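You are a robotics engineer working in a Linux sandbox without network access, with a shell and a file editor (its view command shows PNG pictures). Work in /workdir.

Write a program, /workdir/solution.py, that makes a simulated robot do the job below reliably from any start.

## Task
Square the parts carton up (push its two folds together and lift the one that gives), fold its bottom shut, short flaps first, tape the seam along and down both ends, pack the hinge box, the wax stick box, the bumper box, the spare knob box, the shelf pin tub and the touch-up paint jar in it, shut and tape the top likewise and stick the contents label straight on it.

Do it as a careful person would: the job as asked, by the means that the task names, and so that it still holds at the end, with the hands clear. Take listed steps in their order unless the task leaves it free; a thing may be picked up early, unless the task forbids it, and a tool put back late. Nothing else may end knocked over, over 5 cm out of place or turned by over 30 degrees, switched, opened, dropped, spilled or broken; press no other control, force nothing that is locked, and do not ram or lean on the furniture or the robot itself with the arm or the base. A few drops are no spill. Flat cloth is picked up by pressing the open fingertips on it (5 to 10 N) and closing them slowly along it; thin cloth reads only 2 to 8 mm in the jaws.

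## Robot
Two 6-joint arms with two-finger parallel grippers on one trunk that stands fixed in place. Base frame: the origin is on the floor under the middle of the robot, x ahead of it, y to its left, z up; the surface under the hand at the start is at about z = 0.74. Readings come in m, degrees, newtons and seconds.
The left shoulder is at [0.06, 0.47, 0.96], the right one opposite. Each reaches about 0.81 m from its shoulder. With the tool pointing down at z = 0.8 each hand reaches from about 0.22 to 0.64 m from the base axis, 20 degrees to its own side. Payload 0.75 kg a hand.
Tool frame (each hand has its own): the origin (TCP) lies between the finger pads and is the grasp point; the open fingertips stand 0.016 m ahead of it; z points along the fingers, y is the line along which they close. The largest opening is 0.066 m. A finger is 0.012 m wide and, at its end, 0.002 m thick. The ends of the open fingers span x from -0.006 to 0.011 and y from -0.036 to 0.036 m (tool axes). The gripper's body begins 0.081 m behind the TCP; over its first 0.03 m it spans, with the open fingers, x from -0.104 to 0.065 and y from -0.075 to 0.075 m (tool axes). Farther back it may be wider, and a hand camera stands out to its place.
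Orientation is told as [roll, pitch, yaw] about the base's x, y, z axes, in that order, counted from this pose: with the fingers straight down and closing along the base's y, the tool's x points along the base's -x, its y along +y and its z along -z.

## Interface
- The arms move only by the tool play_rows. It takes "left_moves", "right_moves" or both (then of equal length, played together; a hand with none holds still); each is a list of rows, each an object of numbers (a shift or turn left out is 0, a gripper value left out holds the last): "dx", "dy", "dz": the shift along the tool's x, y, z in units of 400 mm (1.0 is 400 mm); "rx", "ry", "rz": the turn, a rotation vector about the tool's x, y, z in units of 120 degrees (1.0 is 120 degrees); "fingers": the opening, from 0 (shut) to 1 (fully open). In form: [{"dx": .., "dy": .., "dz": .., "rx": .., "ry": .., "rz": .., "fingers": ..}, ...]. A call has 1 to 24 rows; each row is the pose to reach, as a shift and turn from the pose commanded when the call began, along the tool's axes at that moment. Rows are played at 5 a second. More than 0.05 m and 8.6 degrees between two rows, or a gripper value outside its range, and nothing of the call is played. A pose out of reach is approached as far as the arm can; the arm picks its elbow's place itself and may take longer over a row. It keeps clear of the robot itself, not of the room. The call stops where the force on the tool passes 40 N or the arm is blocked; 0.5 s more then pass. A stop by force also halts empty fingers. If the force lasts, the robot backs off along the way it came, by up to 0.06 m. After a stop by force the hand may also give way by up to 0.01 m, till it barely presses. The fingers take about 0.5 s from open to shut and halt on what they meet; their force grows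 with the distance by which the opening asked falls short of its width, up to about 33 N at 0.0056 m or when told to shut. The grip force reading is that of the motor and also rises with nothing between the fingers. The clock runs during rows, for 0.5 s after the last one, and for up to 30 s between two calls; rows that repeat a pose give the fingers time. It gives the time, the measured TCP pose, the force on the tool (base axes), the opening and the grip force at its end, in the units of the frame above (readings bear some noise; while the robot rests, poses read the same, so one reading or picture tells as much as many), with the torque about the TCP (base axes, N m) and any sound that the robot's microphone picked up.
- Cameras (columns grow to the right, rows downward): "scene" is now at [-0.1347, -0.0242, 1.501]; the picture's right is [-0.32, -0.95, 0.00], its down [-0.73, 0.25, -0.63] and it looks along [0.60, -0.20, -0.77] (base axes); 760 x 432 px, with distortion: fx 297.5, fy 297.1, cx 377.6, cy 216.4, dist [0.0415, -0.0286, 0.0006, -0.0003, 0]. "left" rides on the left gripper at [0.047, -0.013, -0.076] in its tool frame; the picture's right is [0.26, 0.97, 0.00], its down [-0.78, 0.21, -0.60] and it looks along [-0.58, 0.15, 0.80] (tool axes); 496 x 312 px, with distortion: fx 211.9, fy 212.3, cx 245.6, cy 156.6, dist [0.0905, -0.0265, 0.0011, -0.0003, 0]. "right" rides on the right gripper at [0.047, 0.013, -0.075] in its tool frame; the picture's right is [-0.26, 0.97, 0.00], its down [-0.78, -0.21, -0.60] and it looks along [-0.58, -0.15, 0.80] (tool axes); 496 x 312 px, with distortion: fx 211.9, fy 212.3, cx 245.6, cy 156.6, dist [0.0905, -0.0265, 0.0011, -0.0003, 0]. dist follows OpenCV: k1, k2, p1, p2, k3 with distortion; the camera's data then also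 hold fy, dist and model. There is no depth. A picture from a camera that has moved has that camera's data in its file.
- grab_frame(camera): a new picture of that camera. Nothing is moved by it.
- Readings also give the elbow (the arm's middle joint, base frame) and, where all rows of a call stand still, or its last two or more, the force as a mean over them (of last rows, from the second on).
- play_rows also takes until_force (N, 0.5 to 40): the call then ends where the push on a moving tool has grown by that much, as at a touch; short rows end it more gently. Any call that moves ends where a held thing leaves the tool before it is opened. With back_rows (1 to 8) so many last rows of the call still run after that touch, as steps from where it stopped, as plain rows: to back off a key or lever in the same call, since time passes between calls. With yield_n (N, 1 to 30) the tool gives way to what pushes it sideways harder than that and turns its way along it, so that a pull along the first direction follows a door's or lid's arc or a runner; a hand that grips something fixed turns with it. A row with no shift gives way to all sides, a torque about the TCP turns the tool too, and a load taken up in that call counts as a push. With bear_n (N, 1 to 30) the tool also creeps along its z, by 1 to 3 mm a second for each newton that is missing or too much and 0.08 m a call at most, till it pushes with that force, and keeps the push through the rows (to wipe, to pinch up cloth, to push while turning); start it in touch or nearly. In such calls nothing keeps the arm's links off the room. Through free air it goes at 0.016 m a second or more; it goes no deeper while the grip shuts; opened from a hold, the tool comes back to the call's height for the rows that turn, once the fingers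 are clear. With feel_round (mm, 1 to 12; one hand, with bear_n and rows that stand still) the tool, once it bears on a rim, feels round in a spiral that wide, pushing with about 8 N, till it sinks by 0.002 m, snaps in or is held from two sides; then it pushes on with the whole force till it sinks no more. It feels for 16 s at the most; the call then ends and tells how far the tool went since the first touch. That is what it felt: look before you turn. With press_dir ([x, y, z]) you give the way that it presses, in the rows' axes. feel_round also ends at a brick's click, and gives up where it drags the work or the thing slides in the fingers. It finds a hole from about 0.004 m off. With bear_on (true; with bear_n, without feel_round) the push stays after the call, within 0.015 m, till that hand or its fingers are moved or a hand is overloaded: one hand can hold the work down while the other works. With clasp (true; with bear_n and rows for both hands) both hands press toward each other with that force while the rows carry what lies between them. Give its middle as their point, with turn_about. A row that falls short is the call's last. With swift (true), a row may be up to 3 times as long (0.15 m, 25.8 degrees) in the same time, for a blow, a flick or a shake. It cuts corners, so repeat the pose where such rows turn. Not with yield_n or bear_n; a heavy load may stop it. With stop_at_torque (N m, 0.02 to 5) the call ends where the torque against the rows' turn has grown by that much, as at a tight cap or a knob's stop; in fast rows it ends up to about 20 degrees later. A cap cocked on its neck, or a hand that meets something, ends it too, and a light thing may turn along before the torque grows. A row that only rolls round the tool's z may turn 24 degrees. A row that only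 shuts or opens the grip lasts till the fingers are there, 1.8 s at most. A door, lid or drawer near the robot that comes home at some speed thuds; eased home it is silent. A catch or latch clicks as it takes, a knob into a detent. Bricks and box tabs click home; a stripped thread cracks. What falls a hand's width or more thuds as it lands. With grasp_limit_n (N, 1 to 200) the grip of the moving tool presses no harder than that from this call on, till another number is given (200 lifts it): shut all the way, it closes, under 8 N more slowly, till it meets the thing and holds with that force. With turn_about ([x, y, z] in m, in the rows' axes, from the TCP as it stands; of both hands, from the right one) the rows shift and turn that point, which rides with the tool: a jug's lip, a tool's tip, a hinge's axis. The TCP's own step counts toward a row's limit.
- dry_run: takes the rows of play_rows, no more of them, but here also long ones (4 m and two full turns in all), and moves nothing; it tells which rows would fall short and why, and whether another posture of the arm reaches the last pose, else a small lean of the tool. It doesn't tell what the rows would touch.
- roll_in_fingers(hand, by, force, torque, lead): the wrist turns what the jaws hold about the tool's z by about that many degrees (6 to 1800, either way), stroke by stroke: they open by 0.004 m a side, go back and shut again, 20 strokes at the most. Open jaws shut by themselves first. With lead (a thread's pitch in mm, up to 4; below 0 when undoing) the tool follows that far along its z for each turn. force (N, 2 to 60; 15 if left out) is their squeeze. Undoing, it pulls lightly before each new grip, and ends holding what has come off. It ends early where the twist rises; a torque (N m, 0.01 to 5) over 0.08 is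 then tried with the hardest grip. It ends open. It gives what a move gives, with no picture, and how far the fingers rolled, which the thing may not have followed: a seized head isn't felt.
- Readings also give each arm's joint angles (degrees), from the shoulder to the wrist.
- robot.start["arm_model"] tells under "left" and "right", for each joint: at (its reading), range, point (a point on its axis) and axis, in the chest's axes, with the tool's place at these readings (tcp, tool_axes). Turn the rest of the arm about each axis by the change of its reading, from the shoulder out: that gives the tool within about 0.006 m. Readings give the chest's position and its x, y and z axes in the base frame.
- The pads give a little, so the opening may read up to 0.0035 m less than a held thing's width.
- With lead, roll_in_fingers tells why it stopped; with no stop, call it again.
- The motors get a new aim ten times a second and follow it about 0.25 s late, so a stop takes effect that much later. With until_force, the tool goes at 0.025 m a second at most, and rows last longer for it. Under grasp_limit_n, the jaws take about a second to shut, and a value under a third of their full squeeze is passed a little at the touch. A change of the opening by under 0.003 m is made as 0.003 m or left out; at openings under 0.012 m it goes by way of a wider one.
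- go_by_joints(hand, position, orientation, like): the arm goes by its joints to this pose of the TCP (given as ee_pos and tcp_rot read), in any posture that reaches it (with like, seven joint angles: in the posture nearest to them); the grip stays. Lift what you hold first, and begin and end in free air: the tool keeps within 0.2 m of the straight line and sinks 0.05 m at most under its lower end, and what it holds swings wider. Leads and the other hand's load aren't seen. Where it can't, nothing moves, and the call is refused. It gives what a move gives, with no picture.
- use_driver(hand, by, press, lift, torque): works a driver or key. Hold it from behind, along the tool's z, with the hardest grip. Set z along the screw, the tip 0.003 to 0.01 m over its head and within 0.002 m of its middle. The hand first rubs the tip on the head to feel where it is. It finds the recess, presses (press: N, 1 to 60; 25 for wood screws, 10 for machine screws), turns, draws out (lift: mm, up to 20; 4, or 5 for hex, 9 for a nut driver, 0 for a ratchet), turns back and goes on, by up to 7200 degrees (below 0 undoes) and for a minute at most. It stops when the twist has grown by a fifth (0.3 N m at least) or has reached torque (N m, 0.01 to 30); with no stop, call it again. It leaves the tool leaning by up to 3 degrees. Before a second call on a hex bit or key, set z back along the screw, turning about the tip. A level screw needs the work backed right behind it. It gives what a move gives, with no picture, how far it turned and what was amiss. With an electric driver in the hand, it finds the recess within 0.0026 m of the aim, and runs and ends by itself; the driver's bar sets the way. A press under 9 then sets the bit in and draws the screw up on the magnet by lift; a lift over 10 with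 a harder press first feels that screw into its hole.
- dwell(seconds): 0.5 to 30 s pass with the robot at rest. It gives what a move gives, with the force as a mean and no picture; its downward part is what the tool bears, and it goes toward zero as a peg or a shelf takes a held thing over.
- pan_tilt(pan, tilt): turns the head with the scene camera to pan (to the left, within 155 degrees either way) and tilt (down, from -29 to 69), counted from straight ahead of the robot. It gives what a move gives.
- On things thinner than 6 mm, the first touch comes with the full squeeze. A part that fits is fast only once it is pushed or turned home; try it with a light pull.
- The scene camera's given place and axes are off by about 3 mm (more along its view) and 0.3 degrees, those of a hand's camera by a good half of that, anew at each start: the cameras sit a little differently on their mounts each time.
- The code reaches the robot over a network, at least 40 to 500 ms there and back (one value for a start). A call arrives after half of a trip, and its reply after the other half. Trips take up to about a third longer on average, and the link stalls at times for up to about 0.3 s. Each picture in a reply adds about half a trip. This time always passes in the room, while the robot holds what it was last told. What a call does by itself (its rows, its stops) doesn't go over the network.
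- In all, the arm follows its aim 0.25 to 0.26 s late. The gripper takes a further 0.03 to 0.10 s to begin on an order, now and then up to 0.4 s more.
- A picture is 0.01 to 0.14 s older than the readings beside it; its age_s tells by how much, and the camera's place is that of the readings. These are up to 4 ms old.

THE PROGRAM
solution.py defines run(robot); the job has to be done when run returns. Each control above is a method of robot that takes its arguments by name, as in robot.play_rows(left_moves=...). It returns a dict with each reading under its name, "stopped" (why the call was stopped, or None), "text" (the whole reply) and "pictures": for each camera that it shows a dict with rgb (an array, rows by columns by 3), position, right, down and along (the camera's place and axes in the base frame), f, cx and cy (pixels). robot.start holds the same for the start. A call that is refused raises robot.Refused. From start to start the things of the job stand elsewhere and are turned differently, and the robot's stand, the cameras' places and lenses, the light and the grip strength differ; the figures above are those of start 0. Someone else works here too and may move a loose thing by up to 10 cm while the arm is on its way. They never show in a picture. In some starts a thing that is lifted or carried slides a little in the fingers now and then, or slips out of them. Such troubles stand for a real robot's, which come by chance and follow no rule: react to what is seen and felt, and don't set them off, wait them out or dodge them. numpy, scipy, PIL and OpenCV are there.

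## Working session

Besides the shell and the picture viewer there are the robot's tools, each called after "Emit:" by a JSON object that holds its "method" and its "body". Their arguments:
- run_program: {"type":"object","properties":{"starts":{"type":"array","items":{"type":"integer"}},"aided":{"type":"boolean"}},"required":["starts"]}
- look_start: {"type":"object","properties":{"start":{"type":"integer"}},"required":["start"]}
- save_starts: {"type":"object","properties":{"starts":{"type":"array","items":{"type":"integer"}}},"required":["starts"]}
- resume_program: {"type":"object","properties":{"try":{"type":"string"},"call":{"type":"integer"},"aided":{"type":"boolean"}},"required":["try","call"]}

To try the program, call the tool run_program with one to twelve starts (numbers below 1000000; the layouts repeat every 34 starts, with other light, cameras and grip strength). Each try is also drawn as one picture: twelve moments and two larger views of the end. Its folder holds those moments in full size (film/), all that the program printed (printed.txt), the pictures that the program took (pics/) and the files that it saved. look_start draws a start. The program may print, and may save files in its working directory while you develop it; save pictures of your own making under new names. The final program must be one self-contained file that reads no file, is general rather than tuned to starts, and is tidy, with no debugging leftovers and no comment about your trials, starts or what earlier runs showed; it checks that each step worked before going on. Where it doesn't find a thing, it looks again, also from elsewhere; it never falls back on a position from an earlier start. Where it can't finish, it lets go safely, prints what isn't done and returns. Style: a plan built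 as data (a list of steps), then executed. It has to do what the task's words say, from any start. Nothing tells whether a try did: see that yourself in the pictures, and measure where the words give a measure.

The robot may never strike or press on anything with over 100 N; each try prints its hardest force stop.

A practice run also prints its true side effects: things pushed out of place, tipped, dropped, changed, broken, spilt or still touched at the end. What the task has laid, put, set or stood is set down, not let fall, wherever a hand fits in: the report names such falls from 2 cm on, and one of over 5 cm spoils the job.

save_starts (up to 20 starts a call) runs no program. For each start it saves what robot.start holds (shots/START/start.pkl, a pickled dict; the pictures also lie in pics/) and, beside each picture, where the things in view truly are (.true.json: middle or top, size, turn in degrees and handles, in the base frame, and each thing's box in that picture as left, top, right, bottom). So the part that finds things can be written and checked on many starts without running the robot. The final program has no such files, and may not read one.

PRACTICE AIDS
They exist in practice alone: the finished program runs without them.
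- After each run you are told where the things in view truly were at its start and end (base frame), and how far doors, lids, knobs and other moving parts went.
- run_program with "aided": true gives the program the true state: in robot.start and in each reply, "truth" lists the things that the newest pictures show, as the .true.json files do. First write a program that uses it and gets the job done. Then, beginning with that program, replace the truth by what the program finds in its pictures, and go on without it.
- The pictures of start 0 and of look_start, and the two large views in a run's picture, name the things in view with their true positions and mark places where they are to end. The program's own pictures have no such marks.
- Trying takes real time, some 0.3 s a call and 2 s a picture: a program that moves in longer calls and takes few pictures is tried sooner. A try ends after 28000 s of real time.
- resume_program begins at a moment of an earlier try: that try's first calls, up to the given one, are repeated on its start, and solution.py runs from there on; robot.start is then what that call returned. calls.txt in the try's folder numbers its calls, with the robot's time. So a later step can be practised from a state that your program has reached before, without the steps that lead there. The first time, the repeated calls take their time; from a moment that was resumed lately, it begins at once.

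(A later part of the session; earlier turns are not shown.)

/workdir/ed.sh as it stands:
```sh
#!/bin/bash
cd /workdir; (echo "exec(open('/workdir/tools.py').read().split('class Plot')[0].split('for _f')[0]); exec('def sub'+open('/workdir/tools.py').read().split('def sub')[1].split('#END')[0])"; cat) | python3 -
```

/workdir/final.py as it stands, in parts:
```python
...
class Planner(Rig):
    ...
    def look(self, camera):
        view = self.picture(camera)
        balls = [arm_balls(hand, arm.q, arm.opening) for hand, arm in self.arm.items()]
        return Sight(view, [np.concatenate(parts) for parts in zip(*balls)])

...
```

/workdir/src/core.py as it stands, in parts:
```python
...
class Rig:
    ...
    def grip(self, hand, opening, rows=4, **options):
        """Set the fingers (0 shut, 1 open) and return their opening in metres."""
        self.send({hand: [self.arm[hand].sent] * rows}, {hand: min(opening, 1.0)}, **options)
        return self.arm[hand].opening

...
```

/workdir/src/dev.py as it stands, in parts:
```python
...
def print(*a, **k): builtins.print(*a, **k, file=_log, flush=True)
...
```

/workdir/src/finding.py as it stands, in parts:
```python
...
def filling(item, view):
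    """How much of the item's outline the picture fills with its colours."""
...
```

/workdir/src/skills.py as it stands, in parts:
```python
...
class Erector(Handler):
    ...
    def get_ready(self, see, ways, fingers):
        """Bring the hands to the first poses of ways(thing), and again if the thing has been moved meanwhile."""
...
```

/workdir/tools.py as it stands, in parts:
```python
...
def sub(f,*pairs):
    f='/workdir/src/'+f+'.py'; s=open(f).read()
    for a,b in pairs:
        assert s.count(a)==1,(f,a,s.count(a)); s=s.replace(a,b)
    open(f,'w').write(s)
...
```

```bash
cd /workdir && cat src/dev.py src/dev2.py; cat tri.sh
```

```text
import builtins, pickle, os, json, glob, time, warnings
warnings.simplefilter('ignore')
np.set_printoptions(precision=4, suppress=True, linewidth=170)
_log = open('log.txt', 'w')
def print(*a, **k): builtins.print(*a, **k, file=_log, flush=True)
TRUTH = {}
_call = Rig.call
def _dev_call(self, name, **kw):
    self.n = getattr(self, 'n', 0) + 1
    try: r = _call(self, name, **kw)
    except self.robot.Refused as e:
        print('   >> REFUSED', self.n, name, str(e)[:200], np.round(kw.get('like', [])), np.degrees(self.arm[kw.get('hand', 'left')].angles).round()); raise
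    self.fresh = {t['name'].replace('parts carton ', ''): t for t in r.get('truth', []) or []}
    TRUTH.update(self.fresh)
    if 'left_ee_pos' in r:
        odd = [l for l in r["text"].split("\n") if not l.startswith(("time_s", "left_", "right_", "chest", "head", "left joints", "right joints", "truth", "stops so far"))]
        if odd: print("   >>", self.n, [o[:150] for o in odd])
    return r
Rig.call = _dev_call
def carton(g, tag=''):
    T = g.fresh; s = f'#{g.n} {tag} '
    if 'parts carton' in T: t = T['parts carton']; s += f"C{t['centre']} y{t['yaw']:.0f} t{t['tilt']} "
    for n, t in sorted(T.items(), key=lambda a: a[0].split()[1:]):
        if 'now' in t and (abs(t['now']) > 2.5 or 'wall' in n) and not (n == 'back wall' and 'left wall' in T): s += ''.join(w[0] for w in n.split()[:2]) + f"={t['now']:.0f} "
    print(s)
def show(g, h, tag=''):
    a = g.arm[h]
    print(f"#{g.n} {tag} {h[0]} p{a.pose[0].round(3)} e{((a.pose[0] - a.target[0]) * 1000).round(0)} dq{np.degrees(a.q - a.goal).round(1)} F{a.force.round(0)} o{a.opening}")
def start_id(robot):
    return int(os.getcwd().split('start')[-1].split('_')[0]) if 'start' in os.getcwd() else int(os.environ.get('START', 0))
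def flat_frame():
    """A = middle of left fold on the table, u = along walls to the right fold, a = toward the top flaps"""
    f = TRUTH['front bottom flap']; u = -unit(f['axis']); a = unit(np.cross(Z, u))
    m = np.array(f['pivot']) + 0.051 * a; m[2] = TABLE
    return m - 0.12 * u, u, a
def watch(g, n=8, dt=0.5):
    for k in range(n): g.call('dwell', seconds=dt); carton(g, f"t={g.reply['time_s']:.1f}")
def keepview(g, cam, name):
    v = g.look(cam); pickle.dump(v.__dict__, open(f'view_{name}.pkl', 'wb')); return v
def box_truth(g, say=True):
    """centre, u (left->right wall), a (bottom->top), m (front->back wall) from whatever is in view"""
    T = g.fresh; th = np.radians(next((T[n]['now'] if n != 'back wall' else 180 - T[n]['now'] for n in ('left wall', 'right wall', 'back wall') if n in T), 90))
    e = 0.1725 * vec(np.cos(th), 0, np.sin(th)); P, Q = [], []
    mid = {'front': -e / 2, 'back': e / 2, 'left': vec(-0.1225, 0, 0), 'right': vec(0.1225, 0, 0)}
    for n, t in T.items():
        w = n.split()
        if n == 'parts carton': P.append(mid['front']); Q.append(t['centre'])
        elif w[-1] == 'wall': P.append(mid[w[0]]); Q.append(t['centre'])
        elif w[-1] == 'flap': P.append(mid[w[0]] + vec(0, (0.051 if w[0] in ('front', 'back') else 0.047) * (1 if w[1] == 'top' else -1), 0)); Q.append(t['pivot'])
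    if len(P) < 3 and say: return
    P, Q = np.array(P), np.array(Q); r, res = Rotation.align_vectors(Q - Q.mean(0), P - P.mean(0)); R = r.as_matrix()
    c = Q.mean(0) - R @ P.mean(0)
    if say: print(f'   box c{c.round(3)} u{R[:,0].round(2)} a{R[:,1].round(2)} th{np.degrees(th):.0f} n{len(P)} res{res*1000:.1f}')
    return c, R[:, 0], R[:, 1], R[:, 2], np.degrees(th)
_follow = Rig.follow
def _dev_follow(self, paths, *a, **k):
    n = len(next(iter(paths.values()))); gap = 1
    for i in range(n):
        B = [self.balls(h, paths[h][i] if h in paths else None) for h in HANDS]; gap = min(gap, gap_between(*B))
        B = [self.balls(h, paths[h][i] if h in paths else None, as_read=True) for h in HANDS]
        gap = min(gap, gap_between(*B) + .008, *[gap_to(b, stacked(ROBOT_BLOCKS[:1])) + .004 for b in B])
    m = min(joint_margin(q) for p in paths.values() for q in p)
    if gap < 0.012 or m < 4:
        s = f'   !! call {self.n + 1} gap {gap * 1000:.0f} margin {m:.0f}'; print(s)
        if self.reply['time_s'] < 0: builtins.print(s)
    return _follow(self, paths, *a, **k)
Rig.follow = _dev_follow
def true_grip(g, grip):
    """tool pose in the gun frame, from truth"""
    t = g.fresh.get('red tape gun')
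    if not t: return grip
    p, T = g.pose(R); G = T @ grip[1].T; d = G.T @ (np.array(t['centre']) - t['handles'][0])
    G = G @ rot(Y, -np.degrees(np.arctan2(d[2], d[0])))
    o = (np.array(t['handles'][0]) + t['centre'] - G @ vec(.0934, .017, 0)) / 2
    new = G.T @ (p - o), G.T @ T; new[0][1] = 0
    print('   true  ', new[0].round(4), turn_of(new[1] @ GUN_GRIP[1].T).round(1)); return new
def gun_true(g, K, grip):
    """roller (along, across, up) in the carton frame and lean, from truth"""
    t = g.fresh.get('red tape gun')
    if not t: return 'no truth'
    p, T = g.pose(R); G = T @ grip[1].T; d = unit(np.array(t['centre']) - t['handles'][0]); d0 = G @ unit(vec(.0934, .017, 0))
    G = Rotation.align_vectors([d], [d0])[0].as_matrix() @ G
    r = np.array(t['centre']) + G @ (ROLLER - [.0934, .017, 0]) - K.at(0, 0)
    return f"r({r @ K.along * 1000:.0f},{r @ K.across * 1000:.0f},{r[2] * 1000:.0f}) lean {np.degrees(np.arctan2(G[:, 0] @ K.along, -G[2, 0])):.0f} e{((p - g.target(R)[0]) @ np.column_stack([K.along, K.across, Z]) * 1000).round(0)} F{(g.arm[R].force @ np.column_stack([K.along, K.across, Z])).round(0)} o{g.arm[R].opening}"
def top_picture(g, K, name='top.png'):
    v = g.look('scene'); xs = np.arange(-.16, .16, .0005); cs = np.arange(-.1, .1, .0005)
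    P = K.at(0, 0) + xs[None, :, None] * K.along + cs[::-1, None, None] * K.across + .002 * Z
    im = v.sample(v.rgb, v.project(P)).copy(); cv2.imwrite(name, im[..., ::-1])
_picture = Rig.picture
def _dev_picture(self, camera):
    v = _picture(self, camera)
    if self.reply['time_s'] >= 0:
        os.makedirs('views', exist_ok=True)
        B = [arm_balls(h, a.q, a.opening) for h, a in self.arm.items()]
        pickle.dump(dict(view=v.__dict__, balls=[np.concatenate(p) for p in zip(*B)], truth=dict(self.fresh), pose={h: a.pose for h, a in self.arm.items()}, camera=camera), open(f'views/{self.n:04d}{camera[0]}.pkl', 'wb'))
    return v
Rig.picture = _dev_picture
def check(g, name, thing, *scores):
    T = g.fresh; e = ''
    if isinstance(thing, Item) and name in T: t = T[name]; e = f"{((thing.foot - t['centre'])[:2] * 1000).round()} {0 if thing.round else wrap(thing.yaw - t['yaw'], 180):.0f}" + (f" TILT {t['tilt']}" if t['tilt'] > 5 else '')
    elif name == 'label' and 'contents label' in T: t = T['contents label']; e = f"{((thing.middle - t['centre'])[:2] * 1000).round()} {thing.yaw - t['yaw'] - 90:.0f}"
    elif name == 'tape gun' and 'red tape gun' in T: t = T['red tape gun']; e = f"{((thing.handle - t['handles'][0])[:2] * 1000).round()} {thing.yaw - t['yaw']:.0f}"
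    elif name == 'flat carton':
        e = f'at {thing.middle[:2].round(3)} {thing.yaw:.1f}'
        if 'left wall' in T: e += f" err {((thing.at(-.12) - T['left wall']['centre'])[:2] * 1000).round()}"
    elif name == 'carton':
        e = f'at {thing.centre[:2].round(3)} {thing.yaw:.1f} sh {thing.shear:.0f} fl {np.round(thing.flaps)}'
        try:
            c, u, a, m, th = box_truth(g, False); sh = (90 - th) * np.sign(np.cross(thing.up, u) @ m)
            e += f" err {((thing.centre - c) * 1000).round()} {thing.yaw - azimuth(u):.1f} sh {thing.shear - sh:.1f} true" + ''.join(f" {T[n]['now']:.0f}" for n in sorted(T, key=lambda n: (n.split()[0] in ('front', 'back'), n)) if n.endswith(('top' if thing.stance == UPRIGHT else 'bottom') + ' flap'))
        except Exception: pass
    print(f'#{g.n} see {name} {e}', np.round(scores, 2))
SKIP = ('robot', 'arm', 'reply', 'rng', 'fresh', 'placed_for')
def keep(g, tag=''):
    if g.reply['time_s'] < 0: return
    st = dict(job={k: v for k, v in g.__dict__.items() if k not in SKIP}, arms={h: {k: v for k, v in a.__dict__.items() if k in ('sent', 'goal', 'trim', 'load', 'push', 'point', 'offset')} for h, a in g.arm.items()},
              reply={k: v for k, v in g.reply.items() if k != 'pictures'}, truth=dict(TRUTH), placed_for=getattr(g.placed_for, '__name__', None))
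    dump(st, f"/workdir/cache/k{start_id(None)}_{g.reply['time_s']:.1f}.pkl"); print('KEEP', tag, 'time', g.reply['time_s'], 'n', g.n)
    open('/workdir/cache/index.txt', 'a').write(f"{os.path.basename(os.getcwd())} start {start_id(None)} time {g.reply['time_s']:.1f} n {g.n} {tag}\n")
class _P(pickle.Pickler):
    def reducer_override(s, o):
        if type(o).__name__ in ('Item', 'Feeder', 'Gun', 'Flat', 'Carton', 'Clutter', 'Tube') and not isinstance(o, type): return dict, ({'__class': type(o).__name__, **o.__dict__},)
        return NotImplemented
def dump(o, f): _P(open(f, 'wb')).dump(o)
def revive(o):
    if isinstance(o, dict):
        d = {k: revive(v) for k, v in o.items()}
        if '__class' in d: c = globals()[d.pop('__class')]; x = c.__new__(c); x.__dict__.update(d); return x
        return d
    return type(o)(revive(v) for v in o) if type(o) in (list, tuple) else o
def job(robot):
    g = Job(robot); g.n = 0; g.fresh = {t['name'].replace('parts carton ', ''): t for t in robot.start.get('truth', [])}; TRUTH.update(g.fresh)
    t = getattr(robot, '__dict__', {}).get('kept_time', robot.start['time_s'])
    if t > 0:
        fs = sorted((round(abs(float(f.split('_')[-1][:-4]) - t) * 2), -os.path.getmtime(f), f) for f in glob.glob(f"/workdir/cache/k{start_id(None)}_*.pkl"))
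        assert fs and fs[0][0] <= 1, ('no kept state', t)
        st = revive(pickle.load(open(fs[0][2], 'rb'))); g.__dict__.update(st['job']); TRUTH.update({**st['truth'], **g.fresh}); MOUNT.update(g.fit['mount'])
        for h, a in g.arm.items(): a.__dict__.update(st['arms'][h])
        g.placed_for = getattr(g, st.get('placed_for') or 'x', None)
    if hasattr(g, 'clutter') and not hasattr(g.clutter, 'bare_to'): g.clutter.bare_to = g.mark[1] + .517
    if robot.start['time_s'] < 0:
        globals().update(find_flat=lambda *a: (g.flat, 1), fit_flat=lambda f, v: (f, 1), fit_carton=lambda c, *a, **k: (c, 1), find_gun=lambda *a: (g.gun, 1), find_fallen_gun=lambda *a: (g.gun, 1), fit_gun=lambda f, v: (f, 1),
                         find_label=lambda *a: (g.feeder if len(a) < 4 else Feeder(a[1], a[4], a[3]), 1), fit_hanging_label=lambda *a: (0, 1), share_inside=lambda *a: 1, fit_label=lambda f, v: (f, 1), find_item=lambda n, *a, **k: (g.items[n], 1), tape_contrast=lambda *a: 1, show=lambda *a: 0, box_truth=lambda *a: 0, fit_grip=lambda p, e, grip, *a: (grip, 1), carton=lambda *a: 0)
        _grip = Rig.grip; Sealer.lag = lambda *a: 0; _roll = Sealer.roll; Sealer.roll = lambda s, w: (_roll(s, w), setattr(s, 'heard', 'rip')); globals().update(filling=lambda *a: 1)
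        def fake(self, hand, opening, rows=4, **o):
            _grip(self, hand, opening, rows); w = opening * .066 if opening else (min([(np.linalg.norm(i.foot - self.pose(hand)[0]), i.size[1]) for i in self.items.values()] + [(.07, .022 if hand == R else .001)])[1]); self.robot.r[hand + '_opening'] = self.arm[hand].opening = w; return w
        Rig.grip = fake
    return g
def hush(g):
    g.call('pan_tilt', pan=150, tilt=-29); g.call('grab_frame', camera='scene'); g.head = None
def step(g, f, *a, tries=3):
    for k in range(tries):
        try: print(f'== {f.__name__} {a} t={g.reply["time_s"]:.0f}'); return f(*a)
        except Trouble as e:
            print('TROUBLE', repr(e))
            if k == tries - 1: raise
            g.rest(); g.note_items(g.scene(10), [n for n in g.items if n not in g.packed])
def label_true(g, K):
    t = g.fresh.get('contents label')
    if not t: print(g.n, 'label unseen'); return
    c = np.array(t['centre']) - K.at(0, 0)
    print(f"#{g.n} label u{c@K.along*1000:.0f} a{c@K.across*1000:.0f} z{c[2]*1000:.0f} yaw{wrap(t['yaw']+90-K.yaw):.0f} tilt{t['tilt']}", ((np.array(t['foot_top_z']) - K.at(0, 0)[2]) * 1000).round())
def in_carton(g, name):
    t = g.fresh.get(name); K = g.carton
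    if not t: print('   unseen', name); return
    c = np.array(t['centre']) - K.at(0, 0); b = BERTHS[name]
    print(f"   IN {name} du{(c@K.along-b.last)*1000:.0f} da{(c@K.across-b.across)*1000:.0f} yaw{wrap(t['yaw']-K.yaw,180):.0f} tilt{t['tilt']}", ((np.array(t['foot_top_z']) - TABLE) * 1000).round())
def true_item_grip(g, item, grip):
    t = g.fresh.get(item.name)
    if not t: return
    p, T = g.pose(L); G = T @ grip[1].T
    print('   true   ', ((G.T @ (p - t['centre']) + item.size[2] / 2 * Z - grip[0]) * 1000).round(), 'tilt', t['tilt'], 'planned', np.degrees(np.arccos(G[2, 2])).round())
def devrun(robot, last=99, first=None):
    g = job(robot); t0 = time.time()
    try:
        for number, s in list(enumerate(PLAN))[getattr(g, 'done', 0) if first is None else first:last]:
            print(f'== {number} {s.what} t={g.reply["time_s"]:.0f} real {time.time() - t0:.0f}')
            if not g.carry_out(s):
                print('FAILED', number); builtins.print('FAILED', s.what)
                if s.vital: break
            g.done = number + 1; keep(g, f'{number} {s.what}')
        g.attempt(Job.rest)
        if g.carton is not None: g.scene(); top_picture(g, g.carton)
    finally: hush(g)
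    return g
Flat.angle = 2.0
Gun.roll = 0
#!/bin/sh
for r in runs/$1_*; do echo "$r: $(grep -E '^(Trouble|FAILED|Looking)|stopped in|REFUSED' $r/log.txt | cut -c1-80 | uniq -c | sed 's/  */ /g; s/Trouble: //; s/the force on the tool passed its.*/F/' | tr '\n' ';' | cut -c1-430)"; done
```

```bash
cd /workdir && for n in 39 46 43; do echo "--- $n"; awk '/== 20 fold/,/== 21/' runs/089_start$n/log.txt | cut -c1-190 | grep -v "!!" | tail -n +8 | head -52; done
```

```text
--- 39
#659  r p[ 0.361 -0.141  0.821] e[-1.  1.  0.] dq[ 0.2 -0.   0.  -0.1  0.1 -0.1] F[ -4. -14.   2.] o0.0559
#659  C[0.433, 0.008, 0.792] y-84 t90 lb=90 rb=90 lw=90 rw=90 
   box c[ 0.346 -0.002  0.82 ] u[ 0.11 -0.99  0.  ] a[0. 0. 1.] th90 n7 res2.3
#661  l p[ 0.327 -0.024  0.844] e[ 2. -0. -2.] dq[ 0.   0.1 -0.4 -0.4  0.7  0. ] F[-7. 16. -1.] o0.0
#661  r p[ 0.428 -0.286  0.853] e[-2. -0. -1.] dq[ 0.  -0.3  0.5 -0.4 -0.3  0. ] F[  4. -13.  -1.] o0.0559
   box c[ 0.377 -0.155  0.825] u[ 0.37 -0.93 -0.01] a[ 0.01 -0.    1.  ] th90 n9 res2.5
#665 see carton at [ 0.38  -0.156] -67.2 sh 1 fl [ 0. -1.] err [ 3. -1. -0.] 0.5 sh 1.0 true 0 0 0 [1.]
#666 see carton at [ 0.38  -0.156] -67.2 sh 1 fl [ 0. -1.] err [ 3. -1. -0.] 0.5 sh 1.3 true 0 0 0 [0.99]
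#675 see carton at [ 0.38  -0.156] -66.9 sh 1 fl [ 0. -1.] err [ 3. -1. -0.] 0.8 sh 1.1 true 0 0 0 -0 [1.]
#681  l p[ 0.341 -0.063  0.919] e[0. 1. 4.] dq[-0.  -0.5  0.1  0.3  0.3 -0.7] F[-2.  4.  1.] o0.0
#681  r p[ 0.419 -0.249  0.914] e[-1. -1.  0.] dq[-0.1 -0.   0.  -0.1  0.2  0.2] F[-2. -4. -0.] o0.0
#681  C[0.458, -0.122, 0.793] y-68 t90 rb=90 lb=90 rt=26 lt=28 rw=90 lw=90 
#682  l p[ 0.353 -0.092  0.879] e[ 0. -0. 10.] dq[ 0.1 -1.1  0.4 -0.2 -0.1  0. ] F[ 4. -6.  5.] o0.0
#682  r p[ 0.407 -0.219  0.869] e[-2.  2. -0.] dq[0.2 0.1 0.1 0.4 0.2 0.1] F[-6.  1.  2.] o0.0
#682  C[0.458, -0.122, 0.792] y-68 t90 rb=90 lb=90 rt=79 lt=70 rw=90 lw=90 
#683  l p[ 0.344 -0.073  0.825] e[-0. -1.  7.] dq[-0.1 -0.8  0.2 -0.1 -0.1 -0.1] F[-1.  1.  1.] o0.0
#683  r p[ 0.414 -0.237  0.821] e[-3.  4.  3.] dq[ 0.5 -0.5  0.3  0.5  0.3 -0.1] F[-10.   3.   3.] o0.0
#683  C[0.458, -0.122, 0.792] y-68 t90 rb=90 lb=90 fb=90 rt=139 lt=136 rw=90 lw=90 
#684  C[0.458, -0.122, 0.792] y-68 t90 rb=90 lb=90 fb=90 rt=139 lt=136 rw=90 lw=90 
#687 see carton at [ 0.381 -0.156] -67.4 sh 0 fl [89. -1.] err [ 3. -1. -0.] 0.4 sh 0.5 true 82 85 0 -0 [0.99]
#688 see carton at [ 0.381 -0.156] -67.4 sh -0 fl [90. -1.] err [ 3. -1. -0.] 0.3 sh 0.2 true 82 85 0 -0 [0.98]
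#696 see carton at [ 0.38  -0.157] -67.6 sh -1 fl [89. -1.] err [ 2. -2. -0.] 0.1 sh -0.2 true 82 85 0 -0 [0.97]
#700  l p[ 0.428 -0.063  0.91 ] e[15.  8. -3.] dq[ 1.3  0.3 -0.1  0.2  0.6  0.2] F[14.  0.  3.] o0.0
#700  r p[ 0.291 -0.13   0.916] e[-6.  2.  0.] dq[ 0.8 -0.2 -0.   0.9  0.4 -0.2] F[-12.  -2.   2.] o0.0
#700  C[0.46, -0.121, 0.792] y-68 t90 lb=90 bt=25 ft=18 lt=83 rt=85 lw=90 
Trouble: the long flaps jam
#708 see carton at [ 0.382 -0.155] -67.4 sh 0 fl [89.  7.] [0.99]
#709 see carton at [ 0.382 -0.154] -67.3 sh 0 fl [89.  7.] [0.98]
#710 see carton at [ 0.382 -0.154] -67.4 sh 0 fl [89.  7.] [0.98]
#713 see carton at [ 0.382 -0.154] -67.4 sh 0 fl [89.  7.] err [ 4. -0. -0.] 0.4 sh 0.5 true 82 85 9 5 [0.99]
#717  l p[ 0.342 -0.063  0.917] e[-1. -1.  3.] dq[-0.2 -0.2  0.   0.1 -0.2 -0.5] F[-1.  2. -1.] o0.0
#717  r p[ 0.415 -0.243  0.913] e[-5.  4. -1.] dq[ 0.7 -0.1  0.5  0.1 -0.1  0.3] F[-4.  0. -2.] o0.0
#717  C[0.458, -0.121, 0.792] y-68 t90 rb=90 lb=90 rt=85 lt=82 bt=9 ft=5 rw=90 lw=90 
#718  l p[ 0.354 -0.089  0.871] e[-0.  0.  2.] dq[-0.  -0.3  0.3  0.1 -0.1 -0.1] F[-8. 12. -1.] o0.0
#718  r p[ 0.408 -0.22   0.866] e[-1. -1. -2.] dq[ 0.1  0.1  0.1 -0.7  0.   0.4] F[-6. -2. -2.] o0.0
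#718  C[0.458, -0.121, 0.792] y-68 t90 rb=90 lb=90 rt=85 lt=82 ft=5 bt=9 rw=90 lw=90 
#719  l p[ 0.349 -0.071  0.832] e[ 3. -2. 15.] dq[ 0.2 -1.4  0.1 -0.2  0.   0. ] F[-1.  4.  4.] o0.0
#719  r p[ 0.415 -0.236  0.82 ] e[-2.  4.  2.] dq[ 0.5 -0.3  0.1  0.1  0.1  0.7] F[-4.  4.  2.] o0.0
#719  C[0.458, -0.123, 0.792] y-68 t90 rb=90 lb=90 fb=90 bb=90 rt=140 lt=129 rw=90 lw=90 
#720  C[0.458, -0.123, 0.792] y-68 t90 rb=90 lb=90 fb=90 bb=90 rt=140 lt=131 rw=90 lw=90 
#723 see carton at [ 0.383 -0.157] -67.3 sh -0 fl [89.  6.] err [ 5. -0. -0.] 0.3 sh 0.4 true 82 85 8 3 [1.]
#724 see carton at [ 0.383 -0.158] -67.4 sh -0 fl [90.  6.] err [ 5. -0. -0.] 0.3 sh 0.3 true 82 85 8 3 [1.]
#732 see carton at [ 0.383 -0.158] -67.4 sh -0 fl [90.  5.] err [ 6. -0. -0.] 0.4 sh 0.1 true 82 85 8 3 [0.95]
#735  l p[ 0.428 -0.063  0.912] e[12.  9. -1.] dq[ 1.3 -0.3  0.7 -0.1  0.4  0.4] F[ 2. 12.  1.] o0.0
#735  r p[ 0.295 -0.132  0.917] e[-5.  2.  2.] dq[ 0.7 -0.5  0.2  0.4  0.2  0. ] F[-14. -11.   4.] o0.0
#735  C[0.46, -0.123, 0.792] y-69 t90 lb=90 bt=26 ft=18 lt=83 rt=85 lw=89 
#736  l p[ 0.39  -0.081  0.868] e[ 7.  5. -3.] dq[0.7 0.1 0.2 0.1 0.2 0.3] F[6. 1. 4.] o0.0
#736  r p[ 0.329 -0.121  0.868] e[-4. -1. -5.] dq[ 0.3  0.3  0.4  0.6 -0.1 -0.3] F[-2. -1.  1.] o0.0
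#736  C[0.452, -0.12, 0.792] y-66 t90 lb=90 bb=90 lt=89 bt=82 ft=77 rt=89 lw=89 
#737  l p[ 0.388 -0.081  0.863] e[ 7.  5. -1.] dq[ 0.7 -0.2  0.4  0.5  0.2 -0.4] F[ 5. -2.  4.] o0.0
#737  r p[ 0.331 -0.121  0.861] e[-3. -2. -5.] dq[ 0.2  0.4  0.4  0.3 -0.2 -0.3] F[-3. -2.  1.] o0.0
#737  C[0.452, -0.12, 0.792] y-66 t90 lb=90 bb=90 lt=90 bt=88 ft=83 rt=90 lw=89 
--- 46
#643  r p[ 0.39  -0.14   0.822] e[-0.  1.  1.] dq[ 0.2 -0.3 -0.2 -0.3 -0.2  0. ] F[  5. -14.   1.] o0.0555
#643  C[0.445, 0.015, 0.792] y-78 t90 lb=90 rb=90 lw=90 rw=90 
   box c[ 0.36  -0.004  0.819] u[ 0.2  -0.98  0.  ] a[-0.01  0.    1.  ] th90 n7 res1.8
#645  l p[ 0.342 -0.014  0.843] e[ 2. -2. -3.] dq[ 0.1  0.5 -0.8 -0.1  0.6 -0. ] F[-8. 18. -1.] o0.0
#645  r p[ 0.463 -0.267  0.852] e[-1. -1. -2.] dq[-0.1 -0.2  0.5 -0.4 -0.6 -0.5] F[  5. -13.  -2.] o0.0559
   box c[ 0.402 -0.141  0.822] u[ 0.43 -0.9  -0.  ] a[-0.01 -0.01  1.  ] th90 n9 res1.7
#649 see carton at [ 0.404 -0.142] -63.7 sh 1 fl [ 0. -1.] err [ 2. -1. -0.] 0.5 sh 0.9 true 0 0 1 [0.99]
#650 see carton at [ 0.404 -0.142] -63.6 sh 1 fl [ 0. -1.] err [ 2. -1. -0.] 0.7 sh 1.0 true 0 0 1 [0.99]
#659 see carton at [ 0.404 -0.141] -63.6 sh 0 fl [ 0. -1.] err [ 2. -0. -0.] 0.7 sh 0.5 true 0 0 1 -1 [0.99]
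#662  l p[ 0.358 -0.052  0.916] e[-1. -1.  2.] dq[-0.2 -0.2  0.1  0.  -0.1 -0.3] F[-6.  8. -1.] o0.0
#662  r p[ 0.449 -0.234  0.912] e[-0. -3. -2.] dq[-0.2  0.1  0.2 -0.3  0.   0.1] F[-7. -7. -2.] o0.0
#662  C[0.48, -0.103, 0.792] y-64 t90 rb=90 lb=90 rt=27 lt=29 rw=90 lw=90 
#663  l p[ 0.371 -0.081  0.875] e[-2. -2.  6.] dq[-0.2 -0.5 -0.  -0.2 -0.  -0.1] F[-6. 11.  1.] o0.0
#663  r p[ 0.433 -0.201  0.869] e[-2.  3.  0.] dq[ 0.4  0.1 -0.1  0.1  0.3  0.2] F[-9. -3.  2.] o0.0
#663  C[0.48, -0.103, 0.792] y-64 t90 rb=90 lb=90 rt=80 lt=73 rw=90 lw=90 
#664  l p[ 0.363 -0.062  0.824] e[-0. -4.  6.] dq[-0.2 -0.2 -0.7 -0.2  0.5 -0.4] F[ 4. -6.  2.] o0.0
#664  r p[ 0.441 -0.22   0.821] e[-4.  4.  3.] dq[ 0.5 -0.4  0.2  0.3  0.4  0.1] F[-5.  3.  4.] o0.0
#664  C[0.48, -0.103, 0.792] y-64 t90 rb=90 lb=90 bb=90 fb=90 rt=139 lt=136 rw=90 lw=90 
#665  C[0.48, -0.103, 0.792] y-64 t90 rb=90 lb=90 fb=90 bb=90 rt=139 lt=136 rw=90 lw=90 
#668 see carton at [ 0.404 -0.141] -63.8 sh 0 fl [90. -1.] err [ 2. -0. -0.] 0.5 sh 0.5 true 83 85 1 -1 [0.97]
#669 see carton at [ 0.404 -0.141] -63.8 sh 0 fl [91. -1.] err [ 2. -0. -0.] 0.4 sh 0.7 true 83 85 1 -1 [0.97]
#677 see carton at [ 0.404 -0.142] -64.3 sh 0 fl [90. -1.] err [ 2. -1. -0.] -0.0 sh 0.3 true 83 85 1 -1 [0.99]
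#683  l p[ 0.446 -0.045  0.909] e[13. 10. -4.] dq[ 1.4  0.2  0.4 -0.1  0.3  0.6] F[ 2. 11.  1.] o0.0
#683  r p[ 0.314 -0.12   0.918] e[-5.  2.  2.] dq[ 0.7 -0.5  0.1  0.5  0.3 -0.4] F[-14.  -7.   4.] o0.0
#683  C[0.482, -0.102, 0.792] y-65 t90 lb=90 fb=90 bt=26 ft=19 lt=83 rt=85 lw=90 
Trouble: the long flaps jam
#691 see carton at [ 0.406 -0.139] -64.5 sh 0 fl [89.  7.] [0.99]
#692 see carton at [ 0.406 -0.139] -64.7 sh 0 fl [89.  7.] [0.98]
#693 see carton at [ 0.406 -0.139] -64.7 sh 0 fl [89.  7.] [0.98]
#696 see carton at [ 0.406 -0.139] -64.8 sh 0 fl [89.  7.] err [ 3.  0. -0.] 0.2 sh 0.5 true 83 85 9 6 [0.99]
#701  l p[ 0.362 -0.05   0.913] e[-1. -1. -1.] dq[-0.2  0.1  0.1  0.1 -0.2 -0.4] F[ 1. -4.  1.] o0.0
#701  r p[ 0.444 -0.225  0.909] e[-5.  5. -5.] dq[ 0.7  0.5  0.3  0.4  0.  -0.1] F[-2. -2. -2.] o0.0
#701  C[0.482, -0.102, 0.792] y-65 t90 rb=90 lb=90 rt=85 lt=83 bt=9 ft=6 rw=90 lw=90 
#702  l p[ 0.376 -0.074  0.867] e[-1.  1. -1.] dq[-0.  -0.   0.2  0.1  0.3 -0.4] F[-2.  5.  1.] o0.0
#702  r p[ 0.436 -0.203  0.868] e[-0. -0. -1.] dq[ 0.   0.3 -0.3 -0.2  0.5  0.6] F[ 7. -0.  8.] o0.0
#702  C[0.482, -0.102, 0.793] y-65 t90 rb=90 lb=90 lt=83 rt=85 ft=5 bt=10 rw=90 lw=90 
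   >> 703 ['stopped in row 5 (right hand): the force on the tool passed its limit at 46 N (the readings are from after the stop); the commanded pose is now the me']
#703  l p[ 0.377 -0.071  0.865] e[-0.  0. -0.] dq[0. 0. 0. 0. 0. 0.] F[-7. 11. -1.] o0.0
#703  r p[ 0.446 -0.208  0.86 ] e[0. 0. 0.] dq[0. 0. 0. 0. 0. 0.] F[ 6.  1. 19.] o0.0
#703  C[0.482, -0.103, 0.793] y-65 t90 rb=90 lb=90 rt=90 lt=84 ft=3 bt=14 rw=90 lw=90 
Trouble: the short flaps jam
#707 see carton at [ 0.407 -0.14 ] -65.0 sh 0 fl [90.  6.] [0.98]
#708 see carton at [ 0.407 -0.14 ] -64.9 sh 0 fl [90.  6.] [0.97]
#709 see carton at [ 0.407 -0.14 ] -64.9 sh 0 fl [90.  6.] [0.97]
#712 see carton at [ 0.407 -0.14 ] -64.9 sh -0 fl [90.  6.] err [ 4.  0. -0.] 0.4 sh 0.5 true 83 85 9 3 [0.98]
#719  l p[ 0.363 -0.049  0.915] e[-1. -0.  0.] dq[-0.2 -0.1  0.1  0.4 -0.1 -0.4] F[-4.  8. -2.] o0.0
#719  r p[ 0.446 -0.225  0.912] e[-3.  5. -2.] dq[ 0.6  0.5 -0.2  0.2  0.3  0.1] F[6. 1. 1.] o0.0
#719  C[0.482, -0.103, 0.792] y-65 t90 rb=90 lb=90 rt=85 lt=83 ft=3 bt=9 rw=90 lw=90 
#720  l p[ 0.376 -0.073  0.866] e[-1.  4. -3.] dq[ 0.  -0.2  0.8  0.2  0.   0. ] F[-3.  3. -0.] o0.0
#720  r p[ 0.435 -0.204  0.868] e[-1. -1. -1.] dq[ 0.   0.1  0.  -0.3  0.4  0.6] F[-0. -1.  4.] o0.0
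#720  C[0.482, -0.103, 0.792] y-65 t90 lb=90 rb=90 lt=83 rt=85 bt=10 ft=3 lw=90 rw=90 
#721  l p[ 0.37  -0.056  0.822] e[ 2. -0.  4.] dq[ 0.1 -0.3 -0.1  0.5  0.2 -0.4] F[-2.  3.  2.] o0.0
--- 43
#624  r p[ 0.392 -0.14   0.82 ] e[-0.  1. -1.] dq[ 0.2  0.2 -0.6 -0.5 -0.1  0.4] F[  2. -15.   0.] o0.056
#624  C[0.447, 0.015, 0.792] y-78 t90 lb=90 rb=90 fb=90 lw=90 rw=90 
   box c[ 0.36  -0.003  0.819] u[ 0.2  -0.98 -0.01] a[ 0.01 -0.01  1.  ] th90 n8 res2.1
#626  l p[0.343 0.003 0.844] e[ 3.  0. -2.] dq[ 0.2  0.2 -0.3 -0.2  0.4 -0.1] F[-8. 18. -1.] o0.0
#626  r p[ 0.462 -0.251  0.851] e[-2.  0. -3.] dq[ 0.1 -0.   0.3 -0.4 -0.4 -0.1] F[  1. -14.  -1.] o0.056
   box c[ 0.4   -0.126  0.824] u[ 0.43 -0.9  -0.01] a[ 0.01 -0.    1.  ] th90 n8 res2.0
#630 see carton at [ 0.403 -0.126] -63.8 sh 1 fl [ 0. -1.] err [ 2.  0. -0.] 0.2 sh 1.5 true 0 0 [0.97]
#631 see carton at [ 0.403 -0.126] -63.7 sh 1 fl [ 0. -1.] err [ 2.  0. -0.] 0.3 sh 1.7 true 0 0 [0.96]
#641 see carton at [ 0.403 -0.126] -63.7 sh 1 fl [ 1. -1.] err [ 2.  0. -0.] 0.4 sh 1.4 true 0 0 0 -1 [0.93]
#645  l p[ 0.357 -0.036  0.914] e[-1.  0.  0.] dq[-0.  -0.1  0.1 -0.4  0.1  0.3] F[-2.  3.  1.] o0.0
#645  r p[ 0.448 -0.218  0.911] e[ 0. -2. -3.] dq[-0.2  0.4 -0.1 -0.3  0.2  0.2] F[ 2. -5. -1.] o0.0
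#645  C[0.479, -0.088, 0.792] y-64 t90 rb=90 rt=28 lt=28 rw=90 lw=90 
#646  l p[ 0.371 -0.065  0.874] e[ 0. -2.  5.] dq[-0.1 -0.4 -0.1 -0.  -0.1  0.1] F[ 1. -1.  5.] o0.0
#646  r p[ 0.433 -0.188  0.869] e[-2.  1. -0.] dq[ 0.1  0.2 -0.1  0.2  0.5 -0.1] F[-6. -2.  2.] o0.0
#646  C[0.479, -0.088, 0.792] y-64 t90 rb=90 rt=80 lt=74 rw=90 lw=90 
#647  l p[ 0.362 -0.046  0.823] e[ 1. -3.  5.] dq[-0.  -0.3 -0.3 -0.3 -0.1  0.2] F[ 4. -6.  3.] o0.0
#647  r p[ 0.442 -0.204  0.82 ] e[-2.  4.  3.] dq[ 0.4 -0.1 -0.2  0.3  0.4 -0.1] F[-7.  2.  4.] o0.0
#647  C[0.479, -0.088, 0.792] y-64 t90 rb=90 lb=90 fb=90 rt=139 lt=138 rw=90 lw=90 
#648  C[0.479, -0.088, 0.792] y-64 t90 rb=90 lb=90 fb=90 rt=139 lt=139 rw=90 lw=90 
#651 see carton at [ 0.403 -0.126] -63.8 sh 0 fl [90. -1.] err [ 2.  0. -0.] 0.3 sh 0.6 true 84 84 0 -1 [0.89]
#652 see carton at [ 0.403 -0.126] -63.8 sh -0 fl [90. -1.] err [ 2.  0. -0.] 0.3 sh 0.5 true 84 84 0 -1 [0.88]
#660 see carton at [ 0.402 -0.126] -64.2 sh 0 fl [90. -1.] err [ 2.  0. -0.] -0.2 sh 0.6 true 84 84 0 -1 [0.87]
#663  l p[ 0.437 -0.035  0.909] e[ 6.  5. -5.] dq[ 0.7  0.5  0.  -0.2 -0.   0.4] F[10.  1.  1.] o0.0
#663  r p[ 0.314 -0.106  0.915] e[-3.  1. -1.] dq[ 0.3 -0.1  0.1  0.8  0.1 -0.1] F[-8. -5.  2.] o0.0
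#663  C[0.48, -0.088, 0.792] y-64 t90 lb=90 bt=29 ft=25 lt=84 rt=85 lw=90 
#664  l p[ 0.405 -0.05   0.867] e[ 6.  6. -3.] dq[0.7 0.1 0.3 0.4 0.3 0. ] F[2. 4. 2.] o0.0
#664  r p[ 0.347 -0.09   0.87 ] e[-3.  0. -3.] dq[ 0.4  0.3  0.   0.4  0.4 -0.1] F[-3. -1.  4.] o0.0
#664  C[0.48, -0.088, 0.792] y-64 t90 lb=90 bb=90 lt=89 bt=80 ft=79 lw=90 
#665  l p[ 0.4   -0.053  0.861] e[ 2.  3. -3.] dq[ 0.3  0.1  0.2 -0.1  0.   0.4] F[-3.  5.  4.] o0.0
#665  r p[ 0.349 -0.09   0.862] e[-3.  0. -4.] dq[ 0.2  0.4 -0.   1.   0.2 -0.8] F[0. 3. 2.] o0.0
#665  C[0.48, -0.088, 0.792] y-64 t90 lb=90 bb=90 lt=90 bt=87 ft=85 lw=90 
#666  C[0.48, -0.088, 0.792] y-64 t90 lb=90 bb=90 lt=90 bt=87 ft=85 lw=90 
#669 see carton at [ 0.404 -0.126] -64.0 sh 0 fl [86. 50.] err [ 3. -0. -0.] 0.3 sh 0.4 true 87 87 50 48 [0.85]
KEEP 20 fold the top shut, short flaps first time 1327.3 n 669
== 21 tape the top t=1327 real 1366
```

```bash
cd /workdir && ./ed.sh <<'E'
sub('ways',("[0, 0.3, 0.35, 0.12], 0.0","[0, 0.3, 0.35, 0.3], 0.0"))
sub('skills',('''max(map(self.lag, HANDS)) > 0.016:
                self.jammed''','''max(map(self.lag, HANDS)) > (0.016 if kind == "short" else 0.026):
                self.jammed'''),
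('''        there = filling(seen, self.look(hand)); print('  there', name, round(there, 2))
        width = self.grip(hand, 0) if seen.round or there > 0.3 else 0.0''','''        there = filling(seen, self.look(hand)); print('  there', name, round(there, 2))
        width = self.grip(hand, 0) if there > 0.45 else 0.0'''),
("LABEL_TURNS = (-55, -60, -50, -65, -45, -70)","LABEL_TURNS = (-55, -60, -50, -65, -45, -70, -40, -35)"),
("(-0.036, 0.03, -0.06, 0.065), (0, -5, 5, -10))","(-0.036, 0.055, -0.06, 0.065), (0, -5, 5, -10, -15))"),
("        feeder = self.get_ready(self.see_feeder,","        print('  turn', self.turn)  # DEV\n        feeder = self.get_ready(self.see_feeder,"))
E
grep -h "there " runs/089_*/log.txt | awk '{n=$2; v=$NF; if(!(n in m)||v<m[n])m[n]=v; c[n]++; s[n]=s[n]" "v} END{for(n in m)print n,c[n],s[n]}'
echo ---48; grep -n -B12 -A6 "does not run" runs/089_start48/log.txt | cut -c1-200
echo ---52; grep -n -B6 -A8 "stopped in" runs/089_start52/log.txt | cut -c1-200 | head -40
echo ---47; grep -n -B6 -A8 "stopped" runs/089_start47/log.txt | cut -c1-200 | head -50
```

```text
there 4  reach reach reach reach
shelf 26  0.84 0.84 0.88 0.89 0.83 0.94 0.88 0.86 0.78 0.81 0.84 0.8 0.8 0.92 0.94 0.93 0.85 0.92 0.83 0.91 0.86 0.88 0.93 0.94 0.78 0.91
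touch-up 26  0.89 0.89 0.81 0.87 0.97 0.88 0.88 0.9 0.92 0.84 0.97 0.87 0.94 0.84 0.88 0.88 0.84 0.89 0.85 0.92 0.91 0.98 0.83 0.87 0.83 0.99
hinge 26  0.98 0.95 1.0 0.96 0.95 0.99 0.97 0.96 0.95 0.99 0.97 0.96 0.95 0.96 0.98 0.99 0.98 0.97 0.97 0.96 0.99 0.95 0.99 0.97 1.0 1.0
wax 30  0.98 0.97 0.98 0.97 0.98 0.96 0.95 0.97 0.99 0.98 0.96 0.98 0.98 0.98 0.99 0.99 1.0 0.97 0.96 0.97 0.98 0.97 0.99 0.99 0.98 0.97 0.98 0.98 0.98 0.97
bumper 29  0.01 0.96 0.91 0.97 0.98 0.97 0.96 0.97 0.92 0.96 0.95 0.97 0.93 0.96 0.94 0.98 0.95 0.97 0.98 0.95 0.67 0.97 0.96 0.95 0.95 0.93 0.95 0.98 0.96
spare 27  0.97 0.95 0.96 0.92 0.97 0.97 0.92 0.92 0.98 0.94 0.98 0.95 0.95 0.99 0.98 0.99 0.96 0.91 0.95 0.95 0.94 0.93 0.95 0.98 0.98 0.95 0.97
---48
199-  tilt 10
200-   >> 401 ['heard: snap']
201-  gun grip [0.0514 0.     0.0054] [ 0.  -1.6  0. ] 0.56
202-   true   [0.0513 0.     0.004 ] [ 0.  -4.7 -0. ]
203-  tilt 10
204-   !! call 408 gap 134 margin 4
205-#408  r p[ 0.525 -0.709  0.786] e[-4.  2. -0.] dq[ 0.1 -0.3  0.6 -0.2 -0.3 -0.1] F[-10.   5.  -3.] o0.0217
206-   !! call 409 gap 134 margin 4
207-   !! call 411 gap 136 margin 3
208-#415 see carton at [ 0.374 -0.127] -62.3 sh 2 fl [90. 90.] [0.93]
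209-  tape [0.8, 0.8, 0.8, 0.7, 0.7, 0.2, -0.0]
210-  tape [0.8, 0.2, -0.0, -0.0, -0.0, -0.0, -0.0]
211:Trouble: the tape does not run along the whole seam and down both ends
212-#430 see hinge box [1. 3.] 3 [0.75 0.95]
213-#430 see wax stick box [-1.  0.] 1 [0.79 0.83]
214-#430 see bumper box [1. 3.] 1 [0.44 0.65]
215-#430 see spare knob box [-1. -0.] 82 [0.74 0.81]
216-#430 see shelf pin tub [-2.  1.] 0 [0.81 0.94]
217-#430 see touch-up paint jar [-2.  2.] 0 [0.83 0.92]
---52
15-== 2 set the items aside t=147 real 149
16-  grip left 0.0132 78 [0. 0. 0.] [0.295 0.4   0.74 ] 0
17-#78 see hinge box [0. 1.] -0 [0.89 1.  ]
18-#84 pick l p[ 0.313 -0.043  0.77 ] e[ 1. -2.  5.] dq[ 0.1 -0.5  0.  -0.2 -0.1  0.1] F[-1.  3. -0.] o0.066
19-  there hinge box 1.0
20-  width 0.0435
21:   >> 91 ['stopped in row 5 (left hand): the force on the tool passed its limit at 42 N (the readings are from after the stop); the commanded pose is now the mea']
22-#96 see wax stick box [-0. -1.] -1 [0.75 0.75]
23-#96 see bumper box [ 4. -2.] -1 [0.6  0.61]
24-#96 see spare knob box [-2. -3.] -88 [0.43 0.83]
25-#96 see shelf pin tub [ 2. -1.] 0 [0.89 0.91]
26-#96 see touch-up paint jar [ 1. -1.] 0 [0.81 0.94]
27-KEEP 2 set the items aside time 190.9 n 96
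28-== 3 set the items aside t=191 real 195
29-  grip left 0.0076 -32 [  0. -28.   0.] [0.295 0.585 0.74 ] 0
---47
57-== 6 set the items aside t=267 real 283
58-  grip left 0.0081 -22 [  0. -40.   0.] [0.385 0.595 0.74 ] 0
59-#151 see bumper box [ 1. -1.] -0 [0.95 0.96]
60-#154 pick l p[0.571 0.105 0.761] e[ 1. -1.  1.] dq[ 0.1 -0.1 -0.   0.1 -0.2 -0.3] F[-6.  7.  2.] o0.0598
61-  there bumper box 0.98
62-  width 0.0381
63:   >> 159 ['stopped (left hand): the force on the tool passed its limit at 40 N (the readings are from after the stop); the commanded pose is now the measured one']
64:   >> 160 ['stopped (left hand): the force on the tool passed its limit at 40 N (the readings are from after the stop); the commanded pose is now the measured one']
65-#169 see wax stick box [ 1. -1.] -2 [0.81 0.81]
66-KEEP 6 set the items aside time 306.0 n 169
67-== 7 set the items aside t=306 real 313
68-  grip right 0.0129 66 [  0. -28.   0.] [0.36 0.02 0.74] 0
69-#182 see wax stick box [-2. -0.] 0 [0.94 0.93]
70-#185 pick r p[ 0.506 -0.046  0.761] e[ 2. -1.  1.] dq[-0.2 -0.  -0.1  0.2  0.1 -0.3] F[6. 4. 0.] o0.052
71-  there wax stick box 0.98
72-  width 0.0309
```

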